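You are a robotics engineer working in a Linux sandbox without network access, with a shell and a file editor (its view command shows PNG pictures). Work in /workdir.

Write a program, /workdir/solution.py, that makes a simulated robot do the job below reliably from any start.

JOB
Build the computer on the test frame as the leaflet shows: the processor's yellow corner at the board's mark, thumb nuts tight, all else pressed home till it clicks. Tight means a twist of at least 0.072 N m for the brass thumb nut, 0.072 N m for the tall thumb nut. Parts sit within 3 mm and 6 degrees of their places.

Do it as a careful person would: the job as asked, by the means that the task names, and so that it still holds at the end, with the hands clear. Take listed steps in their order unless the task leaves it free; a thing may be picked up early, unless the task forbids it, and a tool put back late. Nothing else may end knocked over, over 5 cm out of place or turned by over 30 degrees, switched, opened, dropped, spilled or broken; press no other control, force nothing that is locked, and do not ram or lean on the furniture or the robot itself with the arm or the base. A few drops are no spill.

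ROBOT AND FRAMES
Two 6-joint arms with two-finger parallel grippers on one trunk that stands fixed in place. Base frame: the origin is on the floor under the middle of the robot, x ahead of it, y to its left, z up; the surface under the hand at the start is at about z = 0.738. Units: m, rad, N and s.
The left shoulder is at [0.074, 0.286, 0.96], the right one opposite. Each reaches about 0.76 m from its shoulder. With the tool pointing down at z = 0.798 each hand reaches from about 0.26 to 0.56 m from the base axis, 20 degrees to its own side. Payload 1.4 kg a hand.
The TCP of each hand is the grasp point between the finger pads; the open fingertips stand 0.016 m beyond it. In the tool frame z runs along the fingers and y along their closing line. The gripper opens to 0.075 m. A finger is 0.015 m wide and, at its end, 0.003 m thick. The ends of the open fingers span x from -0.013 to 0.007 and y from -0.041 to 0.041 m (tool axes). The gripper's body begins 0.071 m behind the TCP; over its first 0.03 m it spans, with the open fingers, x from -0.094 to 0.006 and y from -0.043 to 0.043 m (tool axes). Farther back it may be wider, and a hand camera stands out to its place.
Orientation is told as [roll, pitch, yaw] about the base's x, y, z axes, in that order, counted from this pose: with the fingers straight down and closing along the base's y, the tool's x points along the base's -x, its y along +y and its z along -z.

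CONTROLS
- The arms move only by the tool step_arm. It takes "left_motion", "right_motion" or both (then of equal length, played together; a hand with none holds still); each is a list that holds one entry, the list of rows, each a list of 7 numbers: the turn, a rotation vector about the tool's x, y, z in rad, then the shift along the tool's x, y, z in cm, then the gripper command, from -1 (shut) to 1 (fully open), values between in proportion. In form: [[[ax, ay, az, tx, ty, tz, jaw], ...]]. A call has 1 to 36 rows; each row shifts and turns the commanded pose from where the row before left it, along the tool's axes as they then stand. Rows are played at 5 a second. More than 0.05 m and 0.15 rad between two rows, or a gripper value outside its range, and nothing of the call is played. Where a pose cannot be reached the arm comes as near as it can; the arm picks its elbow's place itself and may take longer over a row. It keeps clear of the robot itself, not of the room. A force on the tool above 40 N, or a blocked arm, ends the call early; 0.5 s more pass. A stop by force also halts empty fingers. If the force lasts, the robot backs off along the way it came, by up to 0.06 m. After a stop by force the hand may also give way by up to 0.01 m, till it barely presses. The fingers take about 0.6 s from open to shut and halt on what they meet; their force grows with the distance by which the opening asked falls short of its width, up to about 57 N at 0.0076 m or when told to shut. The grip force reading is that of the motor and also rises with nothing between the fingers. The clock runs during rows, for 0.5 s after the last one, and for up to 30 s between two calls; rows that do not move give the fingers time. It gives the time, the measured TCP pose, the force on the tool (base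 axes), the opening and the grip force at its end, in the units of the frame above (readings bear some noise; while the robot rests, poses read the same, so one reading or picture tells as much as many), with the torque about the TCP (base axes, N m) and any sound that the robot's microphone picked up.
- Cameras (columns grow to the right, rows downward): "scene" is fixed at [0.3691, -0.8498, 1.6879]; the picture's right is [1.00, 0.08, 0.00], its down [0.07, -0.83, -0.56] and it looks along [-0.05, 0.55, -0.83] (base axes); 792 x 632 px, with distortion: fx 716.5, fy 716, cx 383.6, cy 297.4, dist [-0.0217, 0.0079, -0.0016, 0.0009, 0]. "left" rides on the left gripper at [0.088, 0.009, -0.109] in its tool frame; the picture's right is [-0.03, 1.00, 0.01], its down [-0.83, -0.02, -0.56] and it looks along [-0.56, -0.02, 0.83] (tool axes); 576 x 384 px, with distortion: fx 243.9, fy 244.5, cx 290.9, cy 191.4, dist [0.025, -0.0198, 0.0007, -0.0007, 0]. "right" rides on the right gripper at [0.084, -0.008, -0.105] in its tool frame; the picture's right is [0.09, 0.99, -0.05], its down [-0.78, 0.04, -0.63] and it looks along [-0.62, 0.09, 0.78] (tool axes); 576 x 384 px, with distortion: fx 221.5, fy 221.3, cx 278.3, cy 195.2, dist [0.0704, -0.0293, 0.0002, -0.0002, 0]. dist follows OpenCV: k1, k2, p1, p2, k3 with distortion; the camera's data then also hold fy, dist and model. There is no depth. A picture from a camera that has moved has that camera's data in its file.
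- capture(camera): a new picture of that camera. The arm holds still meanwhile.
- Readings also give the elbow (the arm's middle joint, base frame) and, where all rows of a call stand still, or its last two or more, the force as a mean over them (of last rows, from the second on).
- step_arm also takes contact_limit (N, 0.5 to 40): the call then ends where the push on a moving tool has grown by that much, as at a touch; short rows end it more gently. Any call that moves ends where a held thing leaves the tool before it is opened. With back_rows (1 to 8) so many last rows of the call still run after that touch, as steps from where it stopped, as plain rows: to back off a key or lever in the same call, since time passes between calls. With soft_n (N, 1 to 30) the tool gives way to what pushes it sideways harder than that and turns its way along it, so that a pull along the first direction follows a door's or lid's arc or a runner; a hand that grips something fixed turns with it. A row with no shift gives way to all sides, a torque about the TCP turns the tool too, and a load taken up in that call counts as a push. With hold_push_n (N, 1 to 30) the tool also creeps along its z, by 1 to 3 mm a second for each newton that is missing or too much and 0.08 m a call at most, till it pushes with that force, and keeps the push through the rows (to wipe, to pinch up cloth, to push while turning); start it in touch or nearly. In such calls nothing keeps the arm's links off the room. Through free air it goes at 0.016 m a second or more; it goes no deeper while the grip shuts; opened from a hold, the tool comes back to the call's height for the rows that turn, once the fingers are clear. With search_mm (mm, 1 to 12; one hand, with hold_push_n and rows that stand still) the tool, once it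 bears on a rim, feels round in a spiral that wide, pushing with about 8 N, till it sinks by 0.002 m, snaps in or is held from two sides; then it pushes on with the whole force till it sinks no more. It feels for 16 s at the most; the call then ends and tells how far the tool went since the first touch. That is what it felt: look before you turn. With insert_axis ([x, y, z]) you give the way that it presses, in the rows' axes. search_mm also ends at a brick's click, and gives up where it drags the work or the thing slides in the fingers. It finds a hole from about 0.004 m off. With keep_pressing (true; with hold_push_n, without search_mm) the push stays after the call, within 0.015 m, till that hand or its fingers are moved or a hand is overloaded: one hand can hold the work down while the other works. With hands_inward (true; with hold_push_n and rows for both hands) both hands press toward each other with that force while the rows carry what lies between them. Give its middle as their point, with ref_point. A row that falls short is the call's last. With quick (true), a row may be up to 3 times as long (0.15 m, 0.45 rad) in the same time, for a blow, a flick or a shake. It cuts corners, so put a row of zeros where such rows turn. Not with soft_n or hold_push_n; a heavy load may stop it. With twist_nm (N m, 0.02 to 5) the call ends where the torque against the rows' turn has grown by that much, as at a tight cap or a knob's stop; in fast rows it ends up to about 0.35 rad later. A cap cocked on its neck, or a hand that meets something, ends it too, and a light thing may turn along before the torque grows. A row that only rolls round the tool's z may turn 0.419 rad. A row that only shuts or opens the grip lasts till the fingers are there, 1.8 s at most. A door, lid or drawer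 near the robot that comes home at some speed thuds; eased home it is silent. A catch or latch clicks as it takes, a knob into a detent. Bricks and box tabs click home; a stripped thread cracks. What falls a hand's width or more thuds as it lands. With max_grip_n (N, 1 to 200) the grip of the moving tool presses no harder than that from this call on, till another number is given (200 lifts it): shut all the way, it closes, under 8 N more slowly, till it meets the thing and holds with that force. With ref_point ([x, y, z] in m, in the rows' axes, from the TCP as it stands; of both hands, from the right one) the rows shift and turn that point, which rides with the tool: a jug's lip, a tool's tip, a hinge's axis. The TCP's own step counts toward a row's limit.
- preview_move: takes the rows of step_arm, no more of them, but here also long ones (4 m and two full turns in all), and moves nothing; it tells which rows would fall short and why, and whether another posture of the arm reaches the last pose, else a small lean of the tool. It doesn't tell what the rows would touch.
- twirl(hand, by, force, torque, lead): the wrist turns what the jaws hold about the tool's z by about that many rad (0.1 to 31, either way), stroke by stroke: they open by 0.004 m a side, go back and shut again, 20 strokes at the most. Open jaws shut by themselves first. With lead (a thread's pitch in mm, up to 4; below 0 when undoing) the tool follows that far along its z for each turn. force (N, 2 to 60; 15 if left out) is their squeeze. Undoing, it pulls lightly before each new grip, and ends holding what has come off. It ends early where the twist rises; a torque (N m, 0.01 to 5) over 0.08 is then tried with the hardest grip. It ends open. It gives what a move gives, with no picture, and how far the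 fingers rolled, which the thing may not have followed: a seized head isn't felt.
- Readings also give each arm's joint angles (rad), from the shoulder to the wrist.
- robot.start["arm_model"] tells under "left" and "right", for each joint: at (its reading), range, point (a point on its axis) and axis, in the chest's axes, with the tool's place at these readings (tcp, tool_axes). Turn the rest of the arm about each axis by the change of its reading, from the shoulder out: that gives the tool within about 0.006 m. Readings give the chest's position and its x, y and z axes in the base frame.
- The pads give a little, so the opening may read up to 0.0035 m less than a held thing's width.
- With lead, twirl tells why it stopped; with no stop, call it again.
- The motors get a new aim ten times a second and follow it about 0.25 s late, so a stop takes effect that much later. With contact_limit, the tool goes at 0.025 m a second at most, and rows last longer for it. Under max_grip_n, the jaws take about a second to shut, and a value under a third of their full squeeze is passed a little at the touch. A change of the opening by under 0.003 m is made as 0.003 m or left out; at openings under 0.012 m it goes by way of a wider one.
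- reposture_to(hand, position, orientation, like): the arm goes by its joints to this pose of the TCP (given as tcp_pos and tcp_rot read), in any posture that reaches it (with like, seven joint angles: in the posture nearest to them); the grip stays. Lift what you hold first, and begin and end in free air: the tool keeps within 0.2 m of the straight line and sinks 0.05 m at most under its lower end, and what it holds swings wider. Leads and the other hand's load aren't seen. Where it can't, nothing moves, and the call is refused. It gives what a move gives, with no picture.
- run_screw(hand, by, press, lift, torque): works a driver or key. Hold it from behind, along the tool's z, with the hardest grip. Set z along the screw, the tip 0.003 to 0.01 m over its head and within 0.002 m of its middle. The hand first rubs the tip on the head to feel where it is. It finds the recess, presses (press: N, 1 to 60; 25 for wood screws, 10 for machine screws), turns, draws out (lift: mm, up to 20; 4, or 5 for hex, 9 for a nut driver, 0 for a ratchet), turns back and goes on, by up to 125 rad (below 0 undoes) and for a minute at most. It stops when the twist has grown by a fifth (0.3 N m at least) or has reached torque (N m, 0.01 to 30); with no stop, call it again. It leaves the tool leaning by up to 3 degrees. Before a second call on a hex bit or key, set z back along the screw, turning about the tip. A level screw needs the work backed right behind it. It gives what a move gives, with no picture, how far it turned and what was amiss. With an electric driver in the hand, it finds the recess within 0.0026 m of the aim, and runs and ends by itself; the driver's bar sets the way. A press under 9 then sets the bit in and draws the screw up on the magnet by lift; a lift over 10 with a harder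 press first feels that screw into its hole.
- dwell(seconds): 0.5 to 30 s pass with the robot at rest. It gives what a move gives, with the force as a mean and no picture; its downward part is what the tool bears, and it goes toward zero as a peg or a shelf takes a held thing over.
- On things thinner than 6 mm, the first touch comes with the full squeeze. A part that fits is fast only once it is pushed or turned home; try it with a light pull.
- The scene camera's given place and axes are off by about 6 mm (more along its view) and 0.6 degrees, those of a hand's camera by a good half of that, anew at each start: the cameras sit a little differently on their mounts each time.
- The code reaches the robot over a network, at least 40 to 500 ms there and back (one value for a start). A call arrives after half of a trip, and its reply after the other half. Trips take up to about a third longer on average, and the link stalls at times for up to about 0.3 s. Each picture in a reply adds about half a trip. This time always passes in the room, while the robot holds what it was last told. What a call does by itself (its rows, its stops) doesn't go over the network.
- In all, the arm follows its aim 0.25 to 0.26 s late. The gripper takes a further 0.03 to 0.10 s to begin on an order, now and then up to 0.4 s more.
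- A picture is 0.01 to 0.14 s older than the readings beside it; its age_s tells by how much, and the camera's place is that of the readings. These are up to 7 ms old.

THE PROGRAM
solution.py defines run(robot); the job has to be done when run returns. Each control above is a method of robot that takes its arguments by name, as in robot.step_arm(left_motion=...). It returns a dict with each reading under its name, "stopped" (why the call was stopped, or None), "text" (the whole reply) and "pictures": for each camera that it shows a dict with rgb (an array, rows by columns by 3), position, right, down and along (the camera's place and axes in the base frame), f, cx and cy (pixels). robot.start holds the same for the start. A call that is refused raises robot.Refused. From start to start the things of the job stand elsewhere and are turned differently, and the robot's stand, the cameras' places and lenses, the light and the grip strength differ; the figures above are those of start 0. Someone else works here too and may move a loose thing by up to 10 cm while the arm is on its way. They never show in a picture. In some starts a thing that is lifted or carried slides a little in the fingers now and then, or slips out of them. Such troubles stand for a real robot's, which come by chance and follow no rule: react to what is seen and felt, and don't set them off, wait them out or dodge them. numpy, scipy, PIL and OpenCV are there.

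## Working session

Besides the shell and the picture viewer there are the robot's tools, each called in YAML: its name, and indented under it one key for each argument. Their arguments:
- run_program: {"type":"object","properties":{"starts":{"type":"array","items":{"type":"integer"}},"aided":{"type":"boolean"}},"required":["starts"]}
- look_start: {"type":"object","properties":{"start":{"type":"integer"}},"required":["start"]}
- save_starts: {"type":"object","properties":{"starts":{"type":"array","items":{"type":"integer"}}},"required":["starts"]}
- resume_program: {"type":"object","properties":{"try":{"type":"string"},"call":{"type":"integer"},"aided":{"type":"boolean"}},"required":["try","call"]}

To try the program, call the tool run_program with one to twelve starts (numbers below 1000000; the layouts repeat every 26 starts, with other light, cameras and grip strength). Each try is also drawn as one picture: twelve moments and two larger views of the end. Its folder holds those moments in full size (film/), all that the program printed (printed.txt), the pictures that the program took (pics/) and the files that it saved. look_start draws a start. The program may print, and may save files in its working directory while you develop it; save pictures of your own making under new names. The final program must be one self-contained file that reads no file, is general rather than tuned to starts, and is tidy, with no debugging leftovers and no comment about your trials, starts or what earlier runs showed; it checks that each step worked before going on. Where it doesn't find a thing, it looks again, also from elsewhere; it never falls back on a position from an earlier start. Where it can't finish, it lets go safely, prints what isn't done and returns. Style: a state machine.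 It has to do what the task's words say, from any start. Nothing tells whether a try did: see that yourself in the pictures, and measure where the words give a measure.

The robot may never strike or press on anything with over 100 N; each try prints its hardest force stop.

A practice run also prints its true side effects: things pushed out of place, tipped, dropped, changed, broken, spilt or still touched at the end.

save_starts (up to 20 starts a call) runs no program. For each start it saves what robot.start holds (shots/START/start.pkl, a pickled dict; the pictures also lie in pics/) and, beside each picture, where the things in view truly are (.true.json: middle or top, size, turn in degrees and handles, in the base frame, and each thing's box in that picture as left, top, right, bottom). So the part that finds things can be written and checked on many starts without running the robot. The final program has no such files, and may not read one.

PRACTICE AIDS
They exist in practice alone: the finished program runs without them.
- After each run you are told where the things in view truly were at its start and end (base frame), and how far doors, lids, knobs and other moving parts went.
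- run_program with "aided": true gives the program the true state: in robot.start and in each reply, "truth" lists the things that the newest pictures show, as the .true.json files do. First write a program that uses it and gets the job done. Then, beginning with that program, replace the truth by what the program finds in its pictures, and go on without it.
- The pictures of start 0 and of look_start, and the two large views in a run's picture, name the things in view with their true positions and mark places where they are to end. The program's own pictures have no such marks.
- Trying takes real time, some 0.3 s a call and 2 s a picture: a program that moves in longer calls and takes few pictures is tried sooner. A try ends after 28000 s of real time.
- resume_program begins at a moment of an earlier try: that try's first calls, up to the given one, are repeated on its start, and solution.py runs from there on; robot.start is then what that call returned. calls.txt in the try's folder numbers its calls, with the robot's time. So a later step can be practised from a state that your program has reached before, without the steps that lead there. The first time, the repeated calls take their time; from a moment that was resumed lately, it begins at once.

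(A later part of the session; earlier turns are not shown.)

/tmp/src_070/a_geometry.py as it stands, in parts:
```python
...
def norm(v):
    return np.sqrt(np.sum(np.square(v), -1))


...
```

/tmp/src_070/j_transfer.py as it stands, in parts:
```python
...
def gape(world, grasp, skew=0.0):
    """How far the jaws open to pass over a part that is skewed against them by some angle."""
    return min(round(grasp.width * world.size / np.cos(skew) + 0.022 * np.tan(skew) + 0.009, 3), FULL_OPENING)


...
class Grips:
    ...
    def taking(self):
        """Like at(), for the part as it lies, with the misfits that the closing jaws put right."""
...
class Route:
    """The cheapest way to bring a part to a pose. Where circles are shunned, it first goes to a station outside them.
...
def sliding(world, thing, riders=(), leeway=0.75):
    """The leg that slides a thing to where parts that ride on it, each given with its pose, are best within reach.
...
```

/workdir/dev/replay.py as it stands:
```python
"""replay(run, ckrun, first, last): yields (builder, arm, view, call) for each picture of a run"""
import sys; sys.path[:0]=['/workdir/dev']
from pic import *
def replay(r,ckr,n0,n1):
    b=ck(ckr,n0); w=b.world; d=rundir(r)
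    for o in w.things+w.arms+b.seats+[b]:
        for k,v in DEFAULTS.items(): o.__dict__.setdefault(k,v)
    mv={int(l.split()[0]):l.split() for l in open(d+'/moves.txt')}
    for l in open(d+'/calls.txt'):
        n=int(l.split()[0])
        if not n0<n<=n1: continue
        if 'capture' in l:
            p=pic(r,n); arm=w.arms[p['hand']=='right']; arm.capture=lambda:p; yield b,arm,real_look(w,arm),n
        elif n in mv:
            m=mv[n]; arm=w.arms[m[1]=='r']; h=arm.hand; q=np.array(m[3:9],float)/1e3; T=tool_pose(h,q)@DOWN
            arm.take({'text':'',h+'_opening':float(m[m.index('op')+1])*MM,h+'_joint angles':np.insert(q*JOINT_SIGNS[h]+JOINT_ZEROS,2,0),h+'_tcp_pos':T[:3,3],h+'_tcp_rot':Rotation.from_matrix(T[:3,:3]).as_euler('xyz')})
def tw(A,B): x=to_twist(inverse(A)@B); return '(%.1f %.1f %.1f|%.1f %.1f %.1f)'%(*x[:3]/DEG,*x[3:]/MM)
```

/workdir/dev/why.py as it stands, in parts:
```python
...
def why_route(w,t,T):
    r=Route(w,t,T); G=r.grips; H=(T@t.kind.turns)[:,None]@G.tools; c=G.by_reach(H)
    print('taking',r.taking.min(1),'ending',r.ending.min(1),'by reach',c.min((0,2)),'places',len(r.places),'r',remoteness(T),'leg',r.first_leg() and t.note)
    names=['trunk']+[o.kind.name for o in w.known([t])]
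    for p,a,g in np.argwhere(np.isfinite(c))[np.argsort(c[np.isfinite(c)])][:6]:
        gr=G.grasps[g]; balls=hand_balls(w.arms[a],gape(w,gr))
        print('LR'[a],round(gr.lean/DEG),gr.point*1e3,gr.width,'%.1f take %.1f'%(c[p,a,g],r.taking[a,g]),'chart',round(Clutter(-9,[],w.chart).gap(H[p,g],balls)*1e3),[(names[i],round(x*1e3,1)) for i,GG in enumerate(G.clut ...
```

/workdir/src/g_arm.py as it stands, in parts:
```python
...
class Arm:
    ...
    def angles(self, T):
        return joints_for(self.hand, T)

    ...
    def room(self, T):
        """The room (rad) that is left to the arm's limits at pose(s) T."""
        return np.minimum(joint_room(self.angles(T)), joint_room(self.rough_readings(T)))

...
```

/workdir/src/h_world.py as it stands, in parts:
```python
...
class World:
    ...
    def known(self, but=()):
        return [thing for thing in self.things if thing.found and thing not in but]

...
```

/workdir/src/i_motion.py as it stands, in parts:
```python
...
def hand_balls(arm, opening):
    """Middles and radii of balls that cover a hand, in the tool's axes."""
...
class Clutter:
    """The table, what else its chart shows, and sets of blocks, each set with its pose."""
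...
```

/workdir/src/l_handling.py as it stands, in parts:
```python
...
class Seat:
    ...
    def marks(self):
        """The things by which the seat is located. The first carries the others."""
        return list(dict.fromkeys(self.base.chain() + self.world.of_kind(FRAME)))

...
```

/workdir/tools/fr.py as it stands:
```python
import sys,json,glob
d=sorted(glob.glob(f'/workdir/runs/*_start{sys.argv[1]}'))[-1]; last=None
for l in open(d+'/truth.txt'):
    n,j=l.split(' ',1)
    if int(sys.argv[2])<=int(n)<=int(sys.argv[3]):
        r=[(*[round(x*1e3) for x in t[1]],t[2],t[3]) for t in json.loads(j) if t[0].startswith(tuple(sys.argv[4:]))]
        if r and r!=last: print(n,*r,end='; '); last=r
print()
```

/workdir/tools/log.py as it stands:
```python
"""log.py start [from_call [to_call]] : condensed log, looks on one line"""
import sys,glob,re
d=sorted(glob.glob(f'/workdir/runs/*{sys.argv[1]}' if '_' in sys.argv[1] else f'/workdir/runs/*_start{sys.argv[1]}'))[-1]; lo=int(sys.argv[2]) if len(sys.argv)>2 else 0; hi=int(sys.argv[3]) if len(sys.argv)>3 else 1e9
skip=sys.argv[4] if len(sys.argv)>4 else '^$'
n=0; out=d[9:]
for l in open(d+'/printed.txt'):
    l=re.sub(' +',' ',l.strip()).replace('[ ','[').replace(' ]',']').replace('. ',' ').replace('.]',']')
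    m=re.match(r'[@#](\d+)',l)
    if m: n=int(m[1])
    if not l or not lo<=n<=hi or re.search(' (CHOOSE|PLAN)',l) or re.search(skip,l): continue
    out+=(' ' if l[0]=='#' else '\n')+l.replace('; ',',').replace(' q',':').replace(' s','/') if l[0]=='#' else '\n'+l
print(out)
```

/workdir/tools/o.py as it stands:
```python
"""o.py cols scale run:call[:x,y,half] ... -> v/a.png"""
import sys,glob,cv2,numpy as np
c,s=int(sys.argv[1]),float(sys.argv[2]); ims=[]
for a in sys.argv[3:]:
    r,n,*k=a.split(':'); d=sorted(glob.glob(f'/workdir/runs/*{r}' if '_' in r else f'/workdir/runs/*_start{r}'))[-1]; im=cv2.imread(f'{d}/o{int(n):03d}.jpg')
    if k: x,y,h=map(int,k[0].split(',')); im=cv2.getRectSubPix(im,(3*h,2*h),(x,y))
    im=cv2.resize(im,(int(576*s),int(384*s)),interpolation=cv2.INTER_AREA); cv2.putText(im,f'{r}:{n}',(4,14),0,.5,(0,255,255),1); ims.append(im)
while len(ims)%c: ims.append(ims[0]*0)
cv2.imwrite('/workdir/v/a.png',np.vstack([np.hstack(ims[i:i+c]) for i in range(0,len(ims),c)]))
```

```bash
cd /workdir && cat dev/pic.py | head -40; cat dev/why.py | head -40; rm -f v/a.png; python tools/log.py 527 1075 1110 | cut -c1-150 | head; for s in 539 529 545 522 542 538 540 527 524 534 532 533; do grep -h "TAKE brass\|TAKE tall" runs/072_start$s/printed.txt | grep -v "\]_" | sed 's/.*nut //; s/\[.*//' | tr '\n' ','; echo; done
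```

```text
import sys; sys.path[:0]=['/workdir/dev','/workdir/tools']
import json,glob
import run as R
from run import *
def rundir(r): return sorted(glob.glob(f'/workdir/runs/*{r}' if '_' in str(r) else f'/workdir/runs/*_start{r}'))[-1]
def pic(r,call):
    d=rundir(r); caps=[int(l.split()[0]) for l in open(d+'/calls.txt') if 'capture' in l]; k=caps.index(call)+1
    fs=sorted((f for f in glob.glob(f'{d}/pics/*.png') if '/000_' not in f),key=lambda f:int(os.path.basename(f).split('_')[0])); f=fs[k-1-(len(caps)-len(fs))]
    p=json.load(open(f[:-4]+'.json')); p['rgb']=cv2.imread(f)[:,:,::-1]; p['hand']=f[:-4].split('_')[-1]; return p
def ck(r,n): return restore(f'{rundir(r)}/ck{n}.pkl')[0]
def opening(r,call,hand):
    o=None
    for l in open(rundir(r)+'/moves.txt'):
        w=l.split()
        if int(w[0])<call and w[1]==hand[0]: o=float(w[w.index('op')+1])*MM
    return o
import sys; sys.path[:0]=['/workdir/dev']
from replay import *
def why_travel(w,arm,goal):
    clutter, balls, start = Clutter.around(w, arm), load_balls(w, arm), arm.T
    print('ends',clutter.gap(np.array([start, goal]), balls),start[:3,3],goal[:3,3],arm.angles(start).round(2),arm.angles(goal).round(2),'other',w.other(arm).T[:3,3])
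    bulge=np.clip(2 - abs(np.linspace(-2, 2, 25)), 0, 1)[:, None]; names=['trunk']+[t.kind.name for t in w.known() if t.parent is not arm]+['hand','arm']
    for tuck, height in itertools.product((0, 0.14), w.level + np.array([0, 0.14])):
        up, over = lifted(arm, start, height), lifted(arm, goal, height)
        across = arm.pose_at(np.linspace(arm.angles(up), arm.angles(over), 25))
        across = arm.nearest(shift(tuck * bulge * inward(arm, across)) @ across)
        g=clutter.gap(across, balls); k=g.argmin()
        print(tuck,round(height,2),k,round(g[k]*1e3),'chart',round(Clutter(-9,[],w.chart).gap(across[k],balls)*1e3),[(names[i],round(x*1e3)) for i,G in enumerate(clutter.groups) for x in [Clutter(-9,[G]).gap(across[k],balls)] if x<.02])
def chart_im(w,s=3):
    c=w.chart; im=np.zeros((*c.SHAPE,3),np.uint8); im[c.to_edge>0]=(90,150,190); im[c.to_strange<0]=(0,0,255)
    for t in w.known(): cv2.circle(im,tuple(int(x) for x in c.cells(t.middle)[::-1]),1,(255,255,255) if t.kind is not TRAY else (255,0,0),-1)
    return cv2.resize(im[20:130,30:190][::-1,::-1],None,fx=s,fy=s,interpolation=0)
def why_route(w,t,T):
    r=Route(w,t,T); G=r.grips; H=(T@t.kind.turns)[:,None]@G.tools; c=G.by_reach(H)
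    print('taking',r.taking.min(1),'ending',r.ending.min(1),'by reach',c.min((0,2)),'places',len(r.places),'r',remoteness(T),'leg',r.first_leg() and t.note)
    names=['trunk']+[o.kind.name for o in w.known([t])]
    for p,a,g in np.argwhere(np.isfinite(c))[np.argsort(c[np.isfinite(c)])][:6]:
        gr=G.grasps[g]; balls=hand_balls(w.arms[a],gape(w,gr))
        print('LR'[a],round(gr.lean/DEG),gr.point*1e3,gr.width,'%.1f take %.1f'%(c[p,a,g],r.taking[a,g]),'chart',round(Clutter(-9,[],w.chart).gap(H[p,g],balls)*1e3),[(names[i],round(x*1e3,1)) for i,GG in enumerate(G.clutter.groups) for x in [float(Clutter(-9,[GG]).gap(H[p,g],balls))] if x<.002])
runs/072_start527 #1075 r brass:76/0
held [0.3 -0.6 -1] c539
@1075 t1796 real2796 INSERT brass thumb nut #1078 r mainb:60/5,test:76/6,brass NO:36/2 #1082 r mainb:55/18,test:77/5,brass - #1085 r mainb:56/6,test:7
peck 0.0 0.0 [-6 -16.2 -0.5 2.8 0.6 9.2] #1088 r mainb:53/15,test:81/8,brass -
peck 0.0 0.0 [-6.3 -9.3 -3.3 -0.5 -0.5 7.1]
witness 3.8 #1092 l mainb:58/0,test:61/40,brass:46/1 #1093 r mainb:57/3,test:80/4,brass -
peck 0.0 0.0 [-8 -9.1 0.5 -0.1 -0.2 6.9] #1096 l mainb:58/0,test:62/34,brass:44/0 #1097 r mainb:53/3,test:79/1,brass -
peck 0.0 0.0 [-9.9 -6.9 -1.4 -0.4 -0.5 7] #1100 l mainb:59/0,test:62/30,brass:48/0 #1101 r mainb:55/1,test:79/1,brass -
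peck 0.0 0.0 [-11.5 -6.3 -0.4 -0.5 -0.3 7] #1104 l mainb:58/0,test:61/26,brass:44/1 #1105 r mainb:57/2,test:80/1,brass -
peck 0.0 0.0 [-13.7 -5.3 0.7 -0.1 0 6.6] #1108 l mainb:58/0,test:61/22,brass - #1109 r mainb:57/3,test:80/3,brass -
2.1 L-50,2.1 R-45,2.3 L55,3.4 L55,3.9 L65,2.2 R55,
2.0 R-40,2.1 L-45,2.7 R60,3.5 L55,2.4 R-40,2.4 R60,
2.7 L55,2.0 L-40,2.8 L55,2.3 L55,2.0 L-40,0.5 L20,
2.1 R-50,5.4 L-50,2.3 R55,2.6 L55,2.0 L-45,4.1 L-40,
2.1 L-45,2.2 L55,5.0 L-50,2.5 R55,1.9 L-40,1.9 L-40,
2.3 L55,2.1 L-45,2.1 L-45,2.6 L55,3.3 L-40,2.2 R55,
2.1 L-45,2.2 R55,2.6 L55,3.3 R55,2.2 L-50,4.3 R65,
2.2 L-50,2.1 L-45,3.9 L-45,8.4 R55,9.0 R55,11.0 R55,2.0 L-40,0.7 L30,
3.2 R-40,2.4 L55,2.3 R55,2.3 L55,2.0 L-45,2.9 L65,
2.0 L-45,2.0 R-45,2.8 L-45,2.3 R55,1.9 L-40,2.9 L-40,
4.9 R60,2.0 R-40,2.5 L55,2.6 R55,2.3 R-45,2.8 R55,
2.0 L-40,2.2 L-45,2.4 L-50,2.2 R55,3.0 L-40,2.4 L60,0.7 L30,
```

```bash
cd /workdir && cat > /tmp/q1.py <<'E'
import sys; sys.path[:0]=['/workdir/dev']
from why import *
b=ck('527',616); w=b.world; t=b.thing
why_route(w,t,b.seat.T)
r=Route(w,t,b.seat.T); G=r.grips
for a in (0,1):
  for g in np.argsort(r.ending[a])[:4]:
    H=b.seat.T@r.ways[a,g]@G.tools[g]; gr=G.grasps[g]; balls=hand_balls(w.arms[a],gape(w,gr)); names=['trunk']+[o.kind.name for o in w.known([t])]
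    print('LR'[a],round(gr.lean/DEG),gr.bite*1e3,r.ending[a,g],r.taking[a,g],w.arms[a].room(H),w.arms[a].angles(H).round(2),[(names[i],round(x*1e3,1)) for i,GG in enumerate(G.clutter.groups) for x in [float(Clutter(-9,[GG]).gap(H,balls))] if x<.004])
print(sliding(w,b.seat.marks()[0],[(t,b.seat.T)]))
E
python /tmp/q1.py; grep -E "^(109[4-9]|110[0-3]) " runs/072_start527/moves.txt | cut -c1-260
```

```text
taking [0.4896 0.2119] ending [0.8651 3.7648] by reach [0.5742 1.1133] places 275 r 0.5739462815684683 leg 8.4 R55[0,0,14]=
L 35 [ 0.   0.  14.5] 0.0128 0.6 take inf chart 30 []
L 35 [ 0.   0.  14.5] 0.0128 0.6 take inf chart 30 []
L 35 [ 0.   0.  14.5] 0.0128 0.6 take inf chart 30 []
L 35 [ 0.   0.  14.5] 0.0128 0.6 take inf chart 30 []
L 35 [ 0.   0.  14.5] 0.0128 0.6 take inf chart 30 []
L 35 [ 0.   0.  14.5] 0.0128 0.6 take inf chart 30 []
L 35 [-5.  0. 12.] 0.8651283432130122 inf 0.31016730727707365 [-0.44  0.93 -0.28 -1.25  0.1   0.14] [('mainboard', 3.4)]
L 35 [-5.  0. 12.] 0.8651283432130122 inf 0.31016730727707365 [-0.44  0.93 -0.28 -1.25  0.1   0.14] [('mainboard', 3.4)]
L 40 [-5.  0. 12.] 1.0359813515021514 inf 0.39737528631851843 [-0.44  0.87 -0.13 -1.43  0.11  0.14] [('mainboard', 2.9)]
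L 40 [-5.  0. 12.] 1.0359813515021514 inf 0.39737528631851843 [-0.44  0.87 -0.13 -1.43  0.11  0.14] [('mainboard', 2.9)]
R 45 [-5.  0. 12.] 3.764788962648269 inf 0.08607945814873641 [ 0.54  1.16 -0.65 -1.22  0.35  0.37] [('mainboard', 2.4)]
R 45 [-5.  0. 12.] 3.764788962648269 inf 0.08607945814873641 [ 0.54  1.16 -0.65 -1.22  0.35  0.37] [('mainboard', 2.4)]
R 40 [-5.  0. 12.] 4.130689072507519 inf 0.058624746479542904 [ 0.59  1.19 -0.74 -1.13  0.13  0.15] [('mainboard', 2.2)]
R 40 [-5.  0. 12.] 4.130689072507519 inf 0.058624746479542904 [ 0.59  1.19 -0.74 -1.13  0.13  0.15] [('mainboard', 2.2)]
None
1094 r q 687 1075 -375 -1569 -356 -285 | lag -3 30 -5 44 18 -6 | bias -3 4 -18 19 9 -2 | op 11.5 F -5.0 -4.8 3.6
1095 r q 688 1075 -374 -1568 -356 -284 | lag -3 49 6 84 26 -6 | bias -3 4 -18 19 9 -2 | op 11.5 F 1.8 1.2 6.0
1098 r q 688 1074 -375 -1568 -356 -283 | lag -3 33 -9 46 17 -7 | bias -3 4 -18 19 9 -2 | op 11.5 F 4.5 3.1 0.8
1099 r q 688 1075 -375 -1566 -356 -283 | lag -3 49 4 86 25 -7 | bias -3 4 -18 19 9 -2 | op 11.5 F 1.9 1.0 4.7
1102 r q 689 1078 -381 -1564 -358 -281 | lag -4 30 -5 42 19 -8 | bias -3 4 -18 19 9 -2 | op 11.5 F -1.4 -1.0 3.3
1103 r q 688 1078 -381 -1562 -356 -281 | lag -3 49 8 80 25 -8 | bias -3 4 -18 19 9 -2 | op 11.5 F -2.1 -2.2 5.6
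```

```bash
cd /workdir && python tools/log.py 540 995 1036 | cut -c1-250; grep -E "^(104[5-9]|105[0-7]) " runs/072_start540/moves.txt | cut -c1-260; rm -f v/a.png; python tools/o.py 3 0.9 540:1039 540:1049:550,300,200 540:1207:550,300,200;  python tools/fr.py 540 990 1036 proce mainb | cut -c1-600
```

```text
runs/072_start540
@1010 t1975 real2386 CHECK brass thumb nut #1011 l mainb:63/10,test -,brass:70/2
sits [-2.3 -2.5 0.2 -0.2 -0.1 0.3]
@1011 t1975 real2392 TAKE processor 5.4 R0[0,0,1]_L20[0,0,1]= #1015 r heat:68/7,mainb:69/10,slott:78/1,proce:72/1 #1020 r proce:76/3 #1022 r proce:73/2 #1025 r proce:73/2 #1027 r proce:73/3
held [0.4 -0 -0.9] c747
@1027 t2004 real2408 SET_DOWN processor #1029 r mainb:74/24,heat -,proce:77/1 #1036 r proce:82/2
@1036 t2016 real2417 TAKE processor 1.2 L20[0,0,1]=
1045 l q -747 866 -116 -846 302 1244 | lag -3 6 59 -87 24 -1 | bias 1 -16 18 -20 15 -5 | op 53.9 F -0.8 0.3 3.0
1046 l q -756 855 -117 -846 302 1260 | lag -13 -33 59 -86 22 4 | bias -2 -16 18 -20 15 -2 | op 53.9 F 6.9 -6.1 -4.1
1047 l q -760 862 -108 -850 301 1251 | lag -10 13 51 -82 21 -6 | bias -4 -14 18 -20 15 -3 | op 53.9 F -3.2 3.7 2.3
1048 l q -759 863 -108 -852 300 1254 | lag -11 12 51 -81 25 10 | bias -4 -13 18 -20 15 -1 | op 53.9 F -0.4 0.6 2.6
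1050 l q -757 864 -107 -857 281 1253 | lag -6 7 51 -81 16 4 | bias -4 -13 18 -20 15 0 | op 53.9 F -2.4 3.0 1.4
1051 l q -758 862 -107 -857 288 1253 | lag -9 -9 52 -81 28 3 | bias -4 -13 18 -20 15 0 | op 53.9 F 0.6 1.0 -0.5
1052 l q -755 862 -107 -857 288 1253 | lag -8 -5 52 -80 28 3 | bias -4 -13 18 -20 15 0 | op 53.9 F 2.6 -3.1 0.6
1053 l q -759 864 -107 -857 288 1253 | lag -8 -4 52 -81 28 1 | bias -4 -13 18 -20 15 0 | op 53.9 F -3.0 2.7 0.5
1054 l q -757 866 -106 -849 286 1253 | lag -9 10 52 -72 26 3 | bias -4 -13 18 -20 15 0 | op 53.9 F -0.2 0.2 1.1
1055 l q -757 867 -105 -850 286 1253 | lag -7 10 51 -72 25 2 | bias -4 -13 18 -20 15 0 | op 53.9 F 0.7 -0.5 1.9
1056 l q -757 867 -105 -850 286 1253 | lag -7 12 51 -75 25 2 | bias -4 -13 18 -20 15 0 | op 53.9 F 0.0 0.7 2.0
1057 l q -755 866 -143 -784 284 1251 | lag -5 -12 56 -85 17 2 | bias -4 -13 18 -20 15 0 | op 53.9 F -4.1 4.0 -1.0
994 (509, 73, 779, -52.0, 0) (432, -152, 753, 75.0, 0); 1025 (509, 73, 779, -52.0, 0) (432, -152, 753, 74.0, 0); 1027 (509, 73, 779, -52.0, 0) (431, -152, 782, 74.0, 0); 1029 (509, 73, 779, -52.0, 0) (396, -2, 763, 29.0, 1); 1036 (509, 73, 779, -52.0, 0) (399, -1, 742, 30.0, 0); 
```

View /workdir/v/a.png

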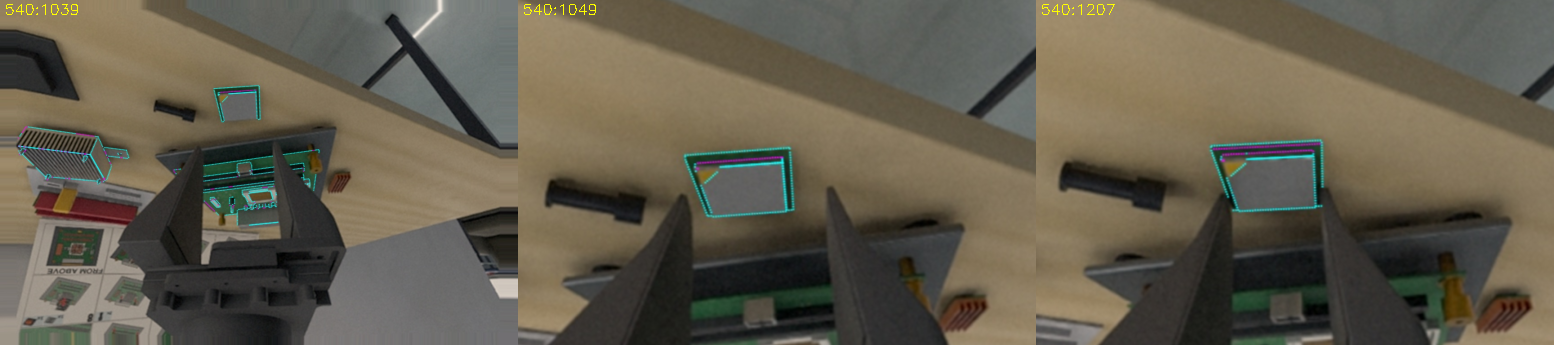

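```bash
cd /workdir && sed -n 1,245p src/g_arm.py
```

```text
# ---------------------------------------------------------------------------------------------
# One arm: where it truly is, and how to move it against its friction
# ---------------------------------------------------------------------------------------------

FULL_OPENING = 0.075
ROW_SHIFT, ROW_TURN, ROWS_PER_CALL = 0.045, 0.135, 36
JOINT_SIGNS = {"left": np.array([-1, 1, 1, 1, 1, 1]), "right": np.array([1, 1, 1, 1, -1, -1])}
JOINT_ZEROS = np.array([0, 0, 1, 1, 1, 0]) * np.pi / 2
BIAS_LIMITS = np.array([4, 16, 18, 20, 15, 8]) * 1e-3
JOINT_LEAD, TOOL_LEAD = 0.45, 0.62  # rad by which a command may lead before the robot takes the arm for blocked
POSE_NOISE = (1.3, 0.16)  # of the tool's turn (rad) and place (m), for each radian of noise in the joint angles
TRIM_PLACE, TRIM_LIMIT = np.array([0.34, 0, -0.14]), 8 * DEG
GREY_PATCH = np.array([(6, y, z) for y in range(-30, 31, 2) for z in range(-85, -74, 2)]) * MM


class Setback(Exception):
    """A step did not work out and has to be tried again."""


def camera_pose(picture):
    u, _, v = np.linalg.svd(np.c_[picture["right"], picture["down"], picture["along"]])
    return pose(u @ v, picture["position"])


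def trim_share(turns):
    """The share of its turns of the joints that the trim brings about."""
    return TRIM_LIMIT / np.maximum(abs(turns).max(-1, keepdims=True), TRIM_LIMIT)


class Arm:
    """q holds the angles that the motors read. All poses passed in or out are true ones.

    The joints are off by offsets, sag and lash. The trim, a shift and tilt of the whole arm, makes up for that at one place
    before the shoulder. It acts through the joints, and so falls short where the arm is stretched out."""

    UNFORESEEN = np.array([1.6, 0.7, 0.8, 1.1, 1.0, 0.8]) * 1e-3

    def __init__(self, robot, hand, belief):
        self.robot, self.hand, self.trim_axes = robot, hand, shift(SHOULDER[hand] + TRIM_PLACE)
        self.trim = Unknown(belief, [0, -0.016, 0, 0, 0, 0], [0.005, 0.007, 0.012, 0.04, 0.04, 0.04])
        self.mount = UnknownPose(belief, np.eye(4), spread(0.4, 4.0))
        self.offsets = Unknown(belief, np.zeros(6), [0.015, 0.01, 0.01, 0.045, 0.035, 0.04])
        self.sag = Unknown(belief, np.array([0, 0.7, 0.8, 4.2, 7, 0]) * 1e-3, np.array([0, 0.3, 0.4, 1.5, 2.5, 0]) * 1e-3)
        self.lash = Unknown(belief, np.array([2.6, 1.0, 0.2, 0.3, 1.1, 0.7]) * 1e-3, 0.5e-3)
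        self.unforeseen = Unknown(belief, np.zeros(6), self.UNFORESEEN)
        self.side, self.bias, self.effort, self.band_gain = np.zeros(6), np.zeros(6), np.zeros(6), np.ones(6)
        self.q, self.heard, self.jaws, self.squeeze = None, "", FULL_OPENING, 200
        self.weight, self.load_middle, self.calls, self.synced, self.balked = 0.0, np.zeros(3), 0, 0, []
        trimmed = self.placed_at(self.angles(self.trim_axes @ DOWN))
        belief.update(trimmed.T[:3, :3] @ trimmed.J[3:], (self.trim_axes - trimmed.T)[:3, 3], np.eye(3) / (2.5 * MM) ** 2)
        self.take(robot.start)
        self.command, self.stopped = self.read_pose(), False
        picture = self.capture()
        self.mount.T = inverse(self.command) @ camera_pose(picture)
        view = View(picture, 1, None)
        grey = view.rgb[view.cells(view.project(apply(inverse(self.mount.T), GREY_PATCH)))].mean(0)
        self.tint = (grey / grey.mean()) ** 0.9
        self.woods = [View(picture, self.tint, None).wood]

    def read_pose(self):
        axes = Rotation.from_euler("xyz", self.reply[self.hand + "_tcp_rot"]).as_matrix()
        return pose(axes, self.reply[self.hand + "_tcp_pos"]) @ DOWN

    def take(self, reply):
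        """Note a reply. Its coarse joint angles are refined by its tool pose."""
        self.reply, self.opening = reply, reply[self.hand + "_opening"]
        self.heard += reply["text"]
        q = (np.delete(reply[self.hand + "_joint angles"], 2) - JOINT_ZEROS) * JOINT_SIGNS[self.hand]
        J, miss = jacobian(self.hand, q), to_twist(inverse(tool_pose(self.hand, q)) @ self.read_pose())
        q = q + J.T @ np.linalg.solve(J @ J.T + np.diag(np.repeat(POSE_NOISE, 3) ** 2), miss)
        if self.q is not None:
            moved = q - self.q
            self.side = np.clip(self.side + moved / 0.004, -1, 1)
            self.fade(np.exp(-abs(moved) / np.array([0.02, 0.15, 0.15, 0.15, 0.15, 0.15]) - 0.05))
        self.q = q

    def fade(self, kept):
        """Keep only these shares of the errors that belong to one posture."""
        self.unforeseen.value *= kept
        self.unforeseen.derive(kept[:, None] * self.unforeseen.J)
        self.unforeseen.loosen(np.diag((1 - kept ** 2) * self.UNFORESEEN ** 2))

    def capture(self):
        reply = self.robot.capture(camera=self.hand)
        self.heard += reply["text"]
        return reply["pictures"][self.hand]

    def trim_rates(self, q):
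        """The turns of the joints that stand for each unit of the trim."""
        return np.linalg.solve(jacobian(self.hand, q), adjoint(inverse(self.pose_at(q)) @ self.trim_axes))

    def errors(self, q, side):
        """True angles less read ones."""
        load, turns = gravity_torques(self.hand, q) - self.effort, self.trim_rates(q) @ self.trim.value
        return self.offsets.value + self.sag.value * load - self.lash.value * side + self.unforeseen.value + trim_share(turns) * turns

    def placed_at(self, q):
        true, rates = q + self.errors(q, self.side), self.trim_rates(q)
        turns = rates @ self.trim.value
        most, share = abs(turns).argmax(), trim_share(turns)
        rates = share * (rates - np.outer(turns, rates[most]) / turns[most] * (share < 1))
        J = (self.offsets.J + (gravity_torques(self.hand, q) - self.effort)[:, None] * self.sag.J
             - self.side[:, None] * self.lash.J + self.unforeseen.J + rates @ self.trim.J)
        return Placed(self.pose_at(true), jacobian(self.hand, true) @ J)

    def placed(self):
        return self.placed_at(self.q)

    @property
    def T(self):
        return self.pose_at(self.q + self.errors(self.q, self.side))

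    def camera(self):
        return self.placed() @ self.mount.placed()

    def pose_at(self, angles):
        return tool_pose(self.hand, angles)

    def angles(self, T):
        return joints_for(self.hand, T)

    def rough_readings(self, T):
        """About what the motors read at pose(s) T."""
        true = self.angles(T)
        turns = true - self.angles(self.trim_axes @ from_twist(-self.trim.value) @ inverse(self.trim_axes) @ T)
        return true - self.offsets.value - trim_share(turns) * turns

    def readings(self, T, side):
        """Just what the motors read at pose T."""
        true, q = self.angles(T), self.rough_readings(T)
        for _ in range(3):
            q[2] = max(q[2], STRETCHED + 0.1)
            q = true - self.errors(q, side)
        return q

    def room(self, T):
        """The room (rad) that is left to the arm's limits at pose(s) T."""
        return np.minimum(joint_room(self.angles(T)), joint_room(self.rough_readings(T)))

    def nearest(self, T):
        """Pose(s) as close to T as the arm's limits allow."""
        true = self.angles(T)
        errors = true - self.rough_readings(T)
        return self.pose_at(np.clip(true, LOWEST + np.maximum(errors + 0.02, 0), HIGHEST + np.minimum(errors - 0.02, 0)))

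    def unswung(self, T, point):
        """T tipped a little about a point, so that the first joint, which has much play, need not move."""
        def tipped(angle):
            return shift(point) @ from_twist(np.r_[angle * outward, 0, 0, 0]) @ shift(-point) @ T

        outward, swing = unit((point - SHOULDER[self.hand]) * (1, 1, 0)), self.angles(T)[0]
        angle = 0.01 * (self.angles(self.T)[0] - swing) / (self.angles(tipped(0.01))[0] - swing)
        return tipped(angle) if abs(angle) < 0.025 else T

    def nodded(self, T, heights):
        """T raised by the second joint alone, which leaves the others at rest."""
        reach = norm((T[:3, 3] - SHOULDER[self.hand])[:2])
        return self.pose_at(self.angles(T) - np.outer(heights, np.eye(6)[1]) / reach)

    def band(self, q):
        """How far the command has to lead a joint to keep it sliding."""
        load = abs(gravity_torques(self.hand, q) - self.effort)
        return self.band_gain * (np.array([3.8, 2, 1, 6.5, 7, 6.5]) + np.array([0, 1.1, 1, 1, 1, 0]) * load) * 1e-3

    def efforts(self, T, force=0 * UP, lever=0 * UP):
        """Joint torques with which the tool at T bears its load, and pushes with a force at the end of a lever."""
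        moment = np.cross(lever, force) + np.cross(T[:3, :3] @ self.load_middle, self.weight * UP)
        return jacobian(self.hand, self.angles(T)).T @ (np.array([moment, force + self.weight * UP]) @ T[:3, :3]).ravel()

    def strength(self, T, point):
        """How hard the tool at T can push down at a point."""
        lead, q = (self.efforts(T, -UP, point - T[:3, 3]) - self.efforts(T)) / STIFFNESS, self.rough_readings(T)
        room = np.clip(np.where(lead > 0, HIGHEST - q, q - LOWEST) - 0.02, 0, JOINT_LEAD)
        return min(*room / np.maximum(abs(lead), 1e-6), TOOL_LEAD / norm(jacobian(self.hand, q)[:3] @ lead))

    def lead(self):
        return self.angles(self.command) - self.q

    def send(self, commands, quick=False):
        """Play rows that take the commanded pose through these joint angles."""
        aims, last = [], self.angles(self.command)
        for q in np.clip(commands, LOWEST + 0.005, HIGHEST - 0.005):
            for count in itertools.count(1):
                poses = tool_pose(self.hand, np.linspace(last, q, count + 1))
                steps = to_twist(inverse(poses[:-1]) @ poses[1:])
                if norm(steps[:, :3]).max() < ROW_TURN * (3 if quick else 1) and norm(steps[:, 3:]).max() < ROW_SHIFT:
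                    break
            aims += list(poses[1:])
            last = q
        for first in range(0, len(aims), ROWS_PER_CALL):
            rows = []
            for aim in aims[first:first + ROWS_PER_CALL]:
                step = to_twist(inverse(self.command) @ aim)
                step = np.r_[step[:3].round(3), step[3:].round(4)]
                self.command = self.command @ from_twist(step)
                rows.append([*step[:3].tolist(), *(step[3:] * 100).tolist(), 2 * self.jaws / FULL_OPENING - 1])
            self.calls += 1
            self.take(self.robot.step_arm(**{self.hand + "_motion": [rows]}, max_grip_n=self.squeeze, quick=quick))
            if self.reply["stopped"] or "out of reach" in self.reply["text"]:
                why = self.reply["stopped"] or "out of reach"
                self.command, self.effort, self.stopped = tool_pose(self.hand, self.q), np.zeros(6), True
                raise Setback(f"the {self.hand} arm was stopped: {why}")

    @contextlib.contextmanager
    def venturing(self, T):
        """Remember a pose as one to avoid if the move to it fails."""
        self.balked.append(self.angles(T))
        yield
        self.balked.pop()

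    def resync(self):
        """Make sure of the commanded pose after the robot has moved it by itself."""
        here = tool_pose(self.hand, self.q)
        self.take(self.robot.reposture_to(
            hand=self.hand, position=here[:3, 3].tolist(),
            orientation=Rotation.from_matrix((here @ DOWN)[:3, :3]).as_euler("xyz").tolist(),
            like=np.insert(self.q * JOINT_SIGNS[self.hand] + JOINT_ZEROS, 2, 0).tolist()))
        self.command, self.stopped = here, False

    def course(self, poses, force=0 * UP):
        """Commands that lead the joints through poses; the angles to be read at the end; and how far each joint will
        have gone by then since it last turned back."""
        self.effort = self.efforts(self.T, force)
        last, side = self.q + self.errors(self.q, self.side), self.side
        strain = np.clip((self.lead() - self.bias - self.effort / STIFFNESS) / self.band(self.q), -1, 1)
        commands, travel = [], np.zeros(6)
        for T, true in zip(poses, self.angles(np.array(poses))):
            step, last, self.effort = true - last, true, self.efforts(T, force)
            travel = np.where(step * travel < 0, 0, travel) + step
            strain, side = (np.clip(state + step / 0.0015, -1, 1) for state in (strain, side))
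            q = self.readings(T, side)
            strain[0] *= abs(travel[0]) > 0.0005
            commands.append(q + self.bias + self.band(q) * strain + self.effort / STIFFNESS)
        return commands, q, travel

    def follow(self, poses, free=True, quick=False):
        """Go through poses, one a row. In free air, learn from what is left of the way."""
        commands, q, travel = self.course(poses)
        self.send(commands, quick)
        if free:
            miss = np.clip(q - self.q, -0.02, 0.02) * (abs(travel) > 0.003)
            self.bias = np.clip(self.bias + 0.3 * miss, -BIAS_LIMITS, BIAS_LIMITS)
            lagging = np.clip(miss * np.sign(travel) / self.band(q), -1, 1) * (abs(travel) > 0.01)
```

```bash
cd /workdir && cat > tools/lag.py <<'E'
"""lag.py RUNGLOB : stretches in which the bias is saturated"""
import sys,glob,numpy as np
for d in sorted(glob.glob('/workdir/runs/'+sys.argv[1])):
    out=[]
    for h in 'lr':
        L=[l.split() for l in open(d+'/moves.txt') if l.split()[1]==h]
        n=np.array([int(w[0]) for w in L]); lag=np.array([list(map(int,w[10:16])) for w in L]); F=np.array([list(map(float,w[-3:])) for w in L])
        med=np.array([np.median(lag[max(0,i-10):i+10],0) for i in range(len(L))]); bad=(abs(med)/np.array([25,40,40,60,50,50])).max(1)>1
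        for run in np.split(np.arange(len(L)),np.flatnonzero(np.diff(bad))+1):
            if bad[run[0]] and len(run)>12 and np.median(np.linalg.norm(F[run],axis=1))<8: out.append(f'{h}{n[run[0]]}-{n[run[-1]]} {np.median(lag[run],0).astype(int)}')
    if out: print(d[14:],*out)
E
python tools/lag.py '07[02]*'; python tools/lag.py '06[79]*'; sed -n 245,279p src/g_arm.py | head -22; grep -n '!!' runs/072_start540/printed.txt | grep -v snap | cut -c1-200 | head
```

```text
            lagging = np.clip(miss * np.sign(travel) / self.band(q), -1, 1) * (abs(travel) > 0.01)
            self.band_gain = np.clip(self.band_gain + 0.05 * lagging, 0.5, 1.8)

    def line(self, T, step=0.015, free=True):
        self.follow(straight(self.T, T, step), free)

    def settle(self, T, aside, above, tries=6):
        """Correct until the tool rests at T, within so many millimetres."""
        for _ in range(tries):
            here = self.T
            miss = (here[:3, 3] - T[:3, 3]) / (aside, aside, above)
            if norm(miss) < MM and norm(to_twist(inverse(here) @ T)[:3]) < 0.012:
                return
            self.follow([T])

    def exert(self, T, force, point, before=()):
        """Push with a force at a point, about a pose that is reached through some others."""
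        commands, true = self.course(before)[0] if len(before) else [], self.angles(T)
        self.effort = self.efforts(T, force, point - T[:3, 3])
        yielding = np.clip(3 * np.linalg.solve(jacobian(self.hand, true), np.r_[0, 0, 0, unit(force) @ T[:3, :3]]), -1, 1)
        self.send([*commands, self.readings(T, self.side) + self.bias + self.band(true) * yielding + self.effort / STIFFNESS])

143:   !! 460 ['stopped in row 12 (right hand): the held thing left the tool; the commanded pose is now the measured one']
331:   !! 1167 ['stopped in row 1 (right hand): the held thing left the tool; the commanded pose is now the measured one']
344:   !! 1208 ['stopped in row 3 (left hand): the held thing left the tool; the commanded pose is now the measured one']
358:   !! 1246 ['stopped in row 4 (left hand): the held thing left the tool; the commanded pose is now the measured one']
372:   !! 1281 ['stopped in row 3 (left hand): the held thing left the tool; the commanded pose is now the measured one']Traceback (most recent call last):
  File "/workdir/tools/lag.py", line 7, in <module>
    n=np.array([int(w[0]) for w in L]); lag=np.array([list(map(int,w[10:16])) for w in L]); F=np.array([list(map(float,w[-3:])) for w in L])
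                                                      ~~~~^^^^^^^^^^^^^^^^^^^
ValueError: invalid literal for int() with base 10: 'lag'
Traceback (most recent call last):
  File "/workdir/tools/lag.py", line 7, in <module>
    n=np.array([int(w[0]) for w in L]); lag=np.array([list(map(int,w[10:16])) for w in L]); F=np.array([list(map(float,w[-3:])) for w in L])
                                                      ~~~~^^^^^^^^^^^^^^^^^^^
ValueError: invalid literal for int() with base 10: 'lag'
```

```bash
cd /workdir && sed -i 's/w\[10:16\]/w[11:17]/' tools/lag.py; python tools/lag.py '07[02]*'; python tools/lag.py '06[79]*'; awk '$2=="l" && $1>985 && $1<1345' runs/072_start540/moves.txt | awk 'NR%5==0' | cut -c1-130
```

```text
070_start477 l1042-1302 [  9 -26  64 -89 -19  17] r1837-1870 [  0  50 -57  32  16   2]
070_start480 r1001-1022 [ -2   0  45 -24  10   3] r1220-1334 [ -3 -15  58 -54   9   9] r1369-1568 [  3 -19  90 -90  -3  19]
070_start482 l723-927 [  3  36 -50  48 -11 -13]
070_start487 l939-971 [  5 -11  44 -41  -7  -9] l1045-1512 [ 40 -23  66 -44 -14 -27]
070_start493 l695-865 [  4  40 -61  67 -19   1]
070_start498 l1398-1508 [  2  32 -45  43  -3   0]
072_start522 l904-939 [  0   7  49 -43   9   0] l1230-1365 [  1 -25  61 -54  -2  -9] r1740-1756 [ -59  -25   -3    7 -144    3]
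072_start527 l1280-1331 [  1  32 -47  42   3  -5] l1362-1392 [ -2  58 -27  21   9   4] l1484-1507 [  3  22 -44  41  -5  -1] l1560-1698 [ -3  30 -53  51   2   2] r1102-1123 [-3 40 -1 68 22 -9]
072_start529 r1492-1564 [ -2 -10  50 -50   7  -3] r1626-1733 [ -4   5  75 -51  28   9]
072_start534 l786-906 [  2  34 -46  47  -6  -4] l916-950 [  4  31 -50  58 -10  -7]
072_start538 l708-801 [  0  34 -50  42   1  -2]
072_start540 l814-1167 [ -4 -15  64 -77  11  -1]
069_start461 l720-756 [ -2  36 -49  37   2   3] l1733-1753 [  1  35 -47  44   0   4]
069_start462 r442-466 [  1  33 -42  39   5  15]
990 l q -330 1159 -719 -927 -374 -565 | lag 1 -17 79 -94 -10 -20 | bias -2 -16 18 -20 9 -3 | op 10.3 F -10.2 2.5 1.8
996 l q -436 1063 -554 -1108 138 225 | lag 1 -60 101 -105 1 -10 | bias -2 -16 18 -20 9 -4 | op 21.3 F -2.1 0.5 -1.5
1001 l q -353 1101 -595 -1070 -263 -363 | lag 1 -20 76 -73 0 -13 | bias -2 -16 18 -20 8 -4 | op 21.3 F -5.0 1.2 0.8
1006 l q -377 1056 -513 -1147 -152 -187 | lag 5 -55 74 -85 -14 -38 | bias -2 -16 18 -20 8 -4 | op 10.5 F -6.6 1.3 -3.3
1012 l q 956 -44 165 -140 38 33 | lag 60 -30 110 -93 -47 -67 | bias -2 -16 18 -20 7 -4 | op 20.8 F 0.8 -0.5 -0.3
1043 l q -764 824 -131 -796 300 1262 | lag -4 7 61 -80 27 -4 | bias 1 -16 18 -20 15 -5 | op 53.9 F -3.6 2.6 2.1
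1050 l q -757 864 -107 -857 281 1253 | lag -6 7 51 -81 16 4 | bias -4 -13 18 -20 15 0 | op 53.9 F -2.4 3.0 1.4
1055 l q -757 867 -105 -850 286 1253 | lag -7 10 51 -72 25 2 | bias -4 -13 18 -20 15 0 | op 53.9 F 0.7 -0.5 1.9
1060 l q -755 866 -147 -785 279 1251 | lag -6 -12 60 -84 22 2 | bias -4 -13 18 -20 15 0 | op 0.0 F -0.7 1.3 0.4
1069 l q -672 740 -304 -412 -299 -1695 | lag -6 -61 110 -107 10 -1 | bias -4 -16 18 -20 15 4 | op 0.0 F 4.9 -3.1 0.4
1079 l q -839 795 -54 -869 470 1318 | lag -12 3 60 -81 34 9 | bias -4 -15 18 -20 15 1 | op 54.4 F 1.4 -1.7 1.1
1085 l q -831 840 -35 -930 475 1309 | lag -9 9 50 -80 27 7 | bias -4 -15 18 -20 15 3 | op 54.4 F -1.1 3.1 1.9
1091 l q -827 841 -33 -923 464 1306 | lag -6 11 52 -73 18 2 | bias -4 -15 18 -20 15 3 | op 54.4 F -3.6 4.9 1.6
1096 l q -823 780 -170 -692 459 1304 | lag -7 -46 74 -82 20 4 | bias -4 -15 18 -20 15 3 | op 0.0 F -1.2 0.7 -2.1
1106 l q 956 -44 173 -149 50 37 | lag 59 -28 101 -84 -34 -49 | bias -4 -16 18 -20 15 5 | op 0.0 F 2.2 2.3 0.0
1116 l q -784 813 -119 -801 302 1273 | lag -6 -9 66 -82 28 -4 | bias -4 -15 18 -20 15 0 | op 53.6 F 2.2 -1.9 0.2
1123 l q -772 855 -94 -861 285 1263 | lag -7 -14 54 -81 18 -4 | bias -4 -15 18 -20 15 1 | op 53.6 F 4.3 -4.8 -1.2
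1128 l q -775 858 -91 -847 293 1271 | lag -4 8 52 -78 21 0 | bias -4 -15 18 -20 15 2 | op 53.6 F -0.7 0.6 0.6
1133 l q -803 789 -265 -557 286 1300 | lag -16 -54 85 -87 26 18 | bias -4 -15 18 -20 15 2 | op 0.0 F 2.0 -2.0 -2.1
1143 l q 958 -41 178 -155 47 31 | lag 58 -30 97 -78 -31 -47 | bias -4 -16 18 -20 15 2 | op 0.0 F 2.4 1.6 1.3
1184 l q -747 286 630 -1339 -145 -1862 | lag -1 12 0 1 -6 -12 | bias 2 -16 18 -20 9 -4 | op 0.0 F 0.0 0.6 1.9
1192 l q -740 827 -100 -883 291 1211 | lag 1 12 -3 -2 -4 -2 | bias 1 -9 0 -2 4 -2 | op 54.0 F -2.1 2.5 1.4
1198 l q -731 861 -85 -914 291 1204 | lag 9 30 6 -34 17 4 | bias 2 0 -4 -10 5 -2 | op 54.0 F -1.1 -0.3 5.8
1204 l q -733 860 -84 -915 293 1203 | lag 5 42 14 -37 9 0 | bias 2 6 -2 -20 11 -2 | op 54.1 F 0.8 -2.2 6.6
1211 l q -766 730 -122 -782 313 1236 | lag -8 -17 -11 6 12 11 | bias 2 6 -2 -20 11 -2 | op 0.0 F -1.3 2.3 -3.2
1219 l q -667 745 -281 -463 -291 -1705 | lag 4 -21 16 3 -9 -6 | bias 1 1 -1 -8 5 -1 | op 0.0 F 4.5 -3.4 0.0
1230 l q -811 799 -35 -964 473 1233 | lag -2 15 19 -9 7 6 | bias 1 -5 4 -5 1 0 | op 54.3 F 1.1 1.0 1.4
1236 l q -805 843 -23 -1012 468 1222 | lag 13 27 14 -25 -1 10 | bias 4 -2 1 -9 2 2 | op 54.3 F -0.5 -1.1 6.9
1242 l q -808 844 -23 -1012 475 1225 | lag 10 36 28 -25 -5 0 | bias 4 5 7 -18 11 3 | op 54.3 F -0.3 -3.0 9.3
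1249 l q -862 700 -37 -855 506 1288 | lag -4 -18 -10 9 9 11 | bias 4 5 7 -18 11 3 | op 0.0 F 1.3 0.1 -3.1
1257 l q -679 713 -213 -567 -287 -1415 | lag 4 -23 13 -15 -9 -9 | bias 1 1 5 -8 5 1 | op 0.0 F 2.4 -3.5 -1.2
1265 l q -905 796 25 -1023 649 1309 | lag -2 -15 5 -1 0 -3 | bias 1 0 -4 0 1 0 | op 49.9 F -0.9 0.8 -1.2
1271 l q -885 844 24 -1079 646 1297 | lag 1 30 12 9 -9 9 | bias 3 3 -2 -8 1 1 | op 49.9 F 1.7 -3.5 3.9
1277 l q -890 844 29 -1086 654 1295 | lag 6 35 21 15 -23 4 | bias 3 5 7 1 -2 1 | op 49.9 F 1.0 -3.9 6.6
1284 l q -888 732 10 -929 656 1297 | lag 0 -16 -12 13 -1 0 | bias 3 5 7 1 -2 1 | op 0.0 F 1.0 -1.8 -4.2
1292 l q -681 695 -188 -572 -295 -1415 | lag 2 -19 14 -15 -5 -7 | bias 2 2 2 -2 1 0 | op 0.0 F 4.1 -3.9 -0.6
1303 l q -888 814 -3 -1006 643 1302 | lag -2 10 12 -11 -2 -6 | bias -1 -1 -1 0 1 4 | op 45.7 F 0.4 -1.6 0.7
1309 l q -878 852 9 -1054 645 1278 | lag 15 35 6 -44 -7 17 | bias 4 6 -2 -17 2 5 | op 45.4 F -5.9 2.2 6.8
1315 l q -887 855 13 -1067 668 1285 | lag 16 45 12 -28 -34 6 | bias 4 15 -1 -20 4 8 | op 45.4 F -0.8 -4.8 8.4
1323 l q -367 717 198 -1580 -361 -438 | lag -3 11 9 -10 -8 -4 | bias 4 5 -1 -17 4 8 | op 36.2 F 2.3 -0.9 2.8
1329 l q -364 722 202 -1590 -372 -442 | lag 1 39 23 34 21 6 | bias 3 0 -1 -9 3 5 | op 36.2 F 1.6 -0.8 6.5
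1336 l q -353 631 164 -1417 -348 -456 | lag 3 -19 6 12 -2 -5 | bias 3 0 -1 -9 3 5 | op 46.4 F 3.3 -2.3 -1.5
1342 l q -420 895 -288 -944 -200 -478 | lag -1 1 -16 1 5 -6 | bias 2 0 -4 -2 3 0 | op 0.0 F -6.4 3.4 -0.8
```

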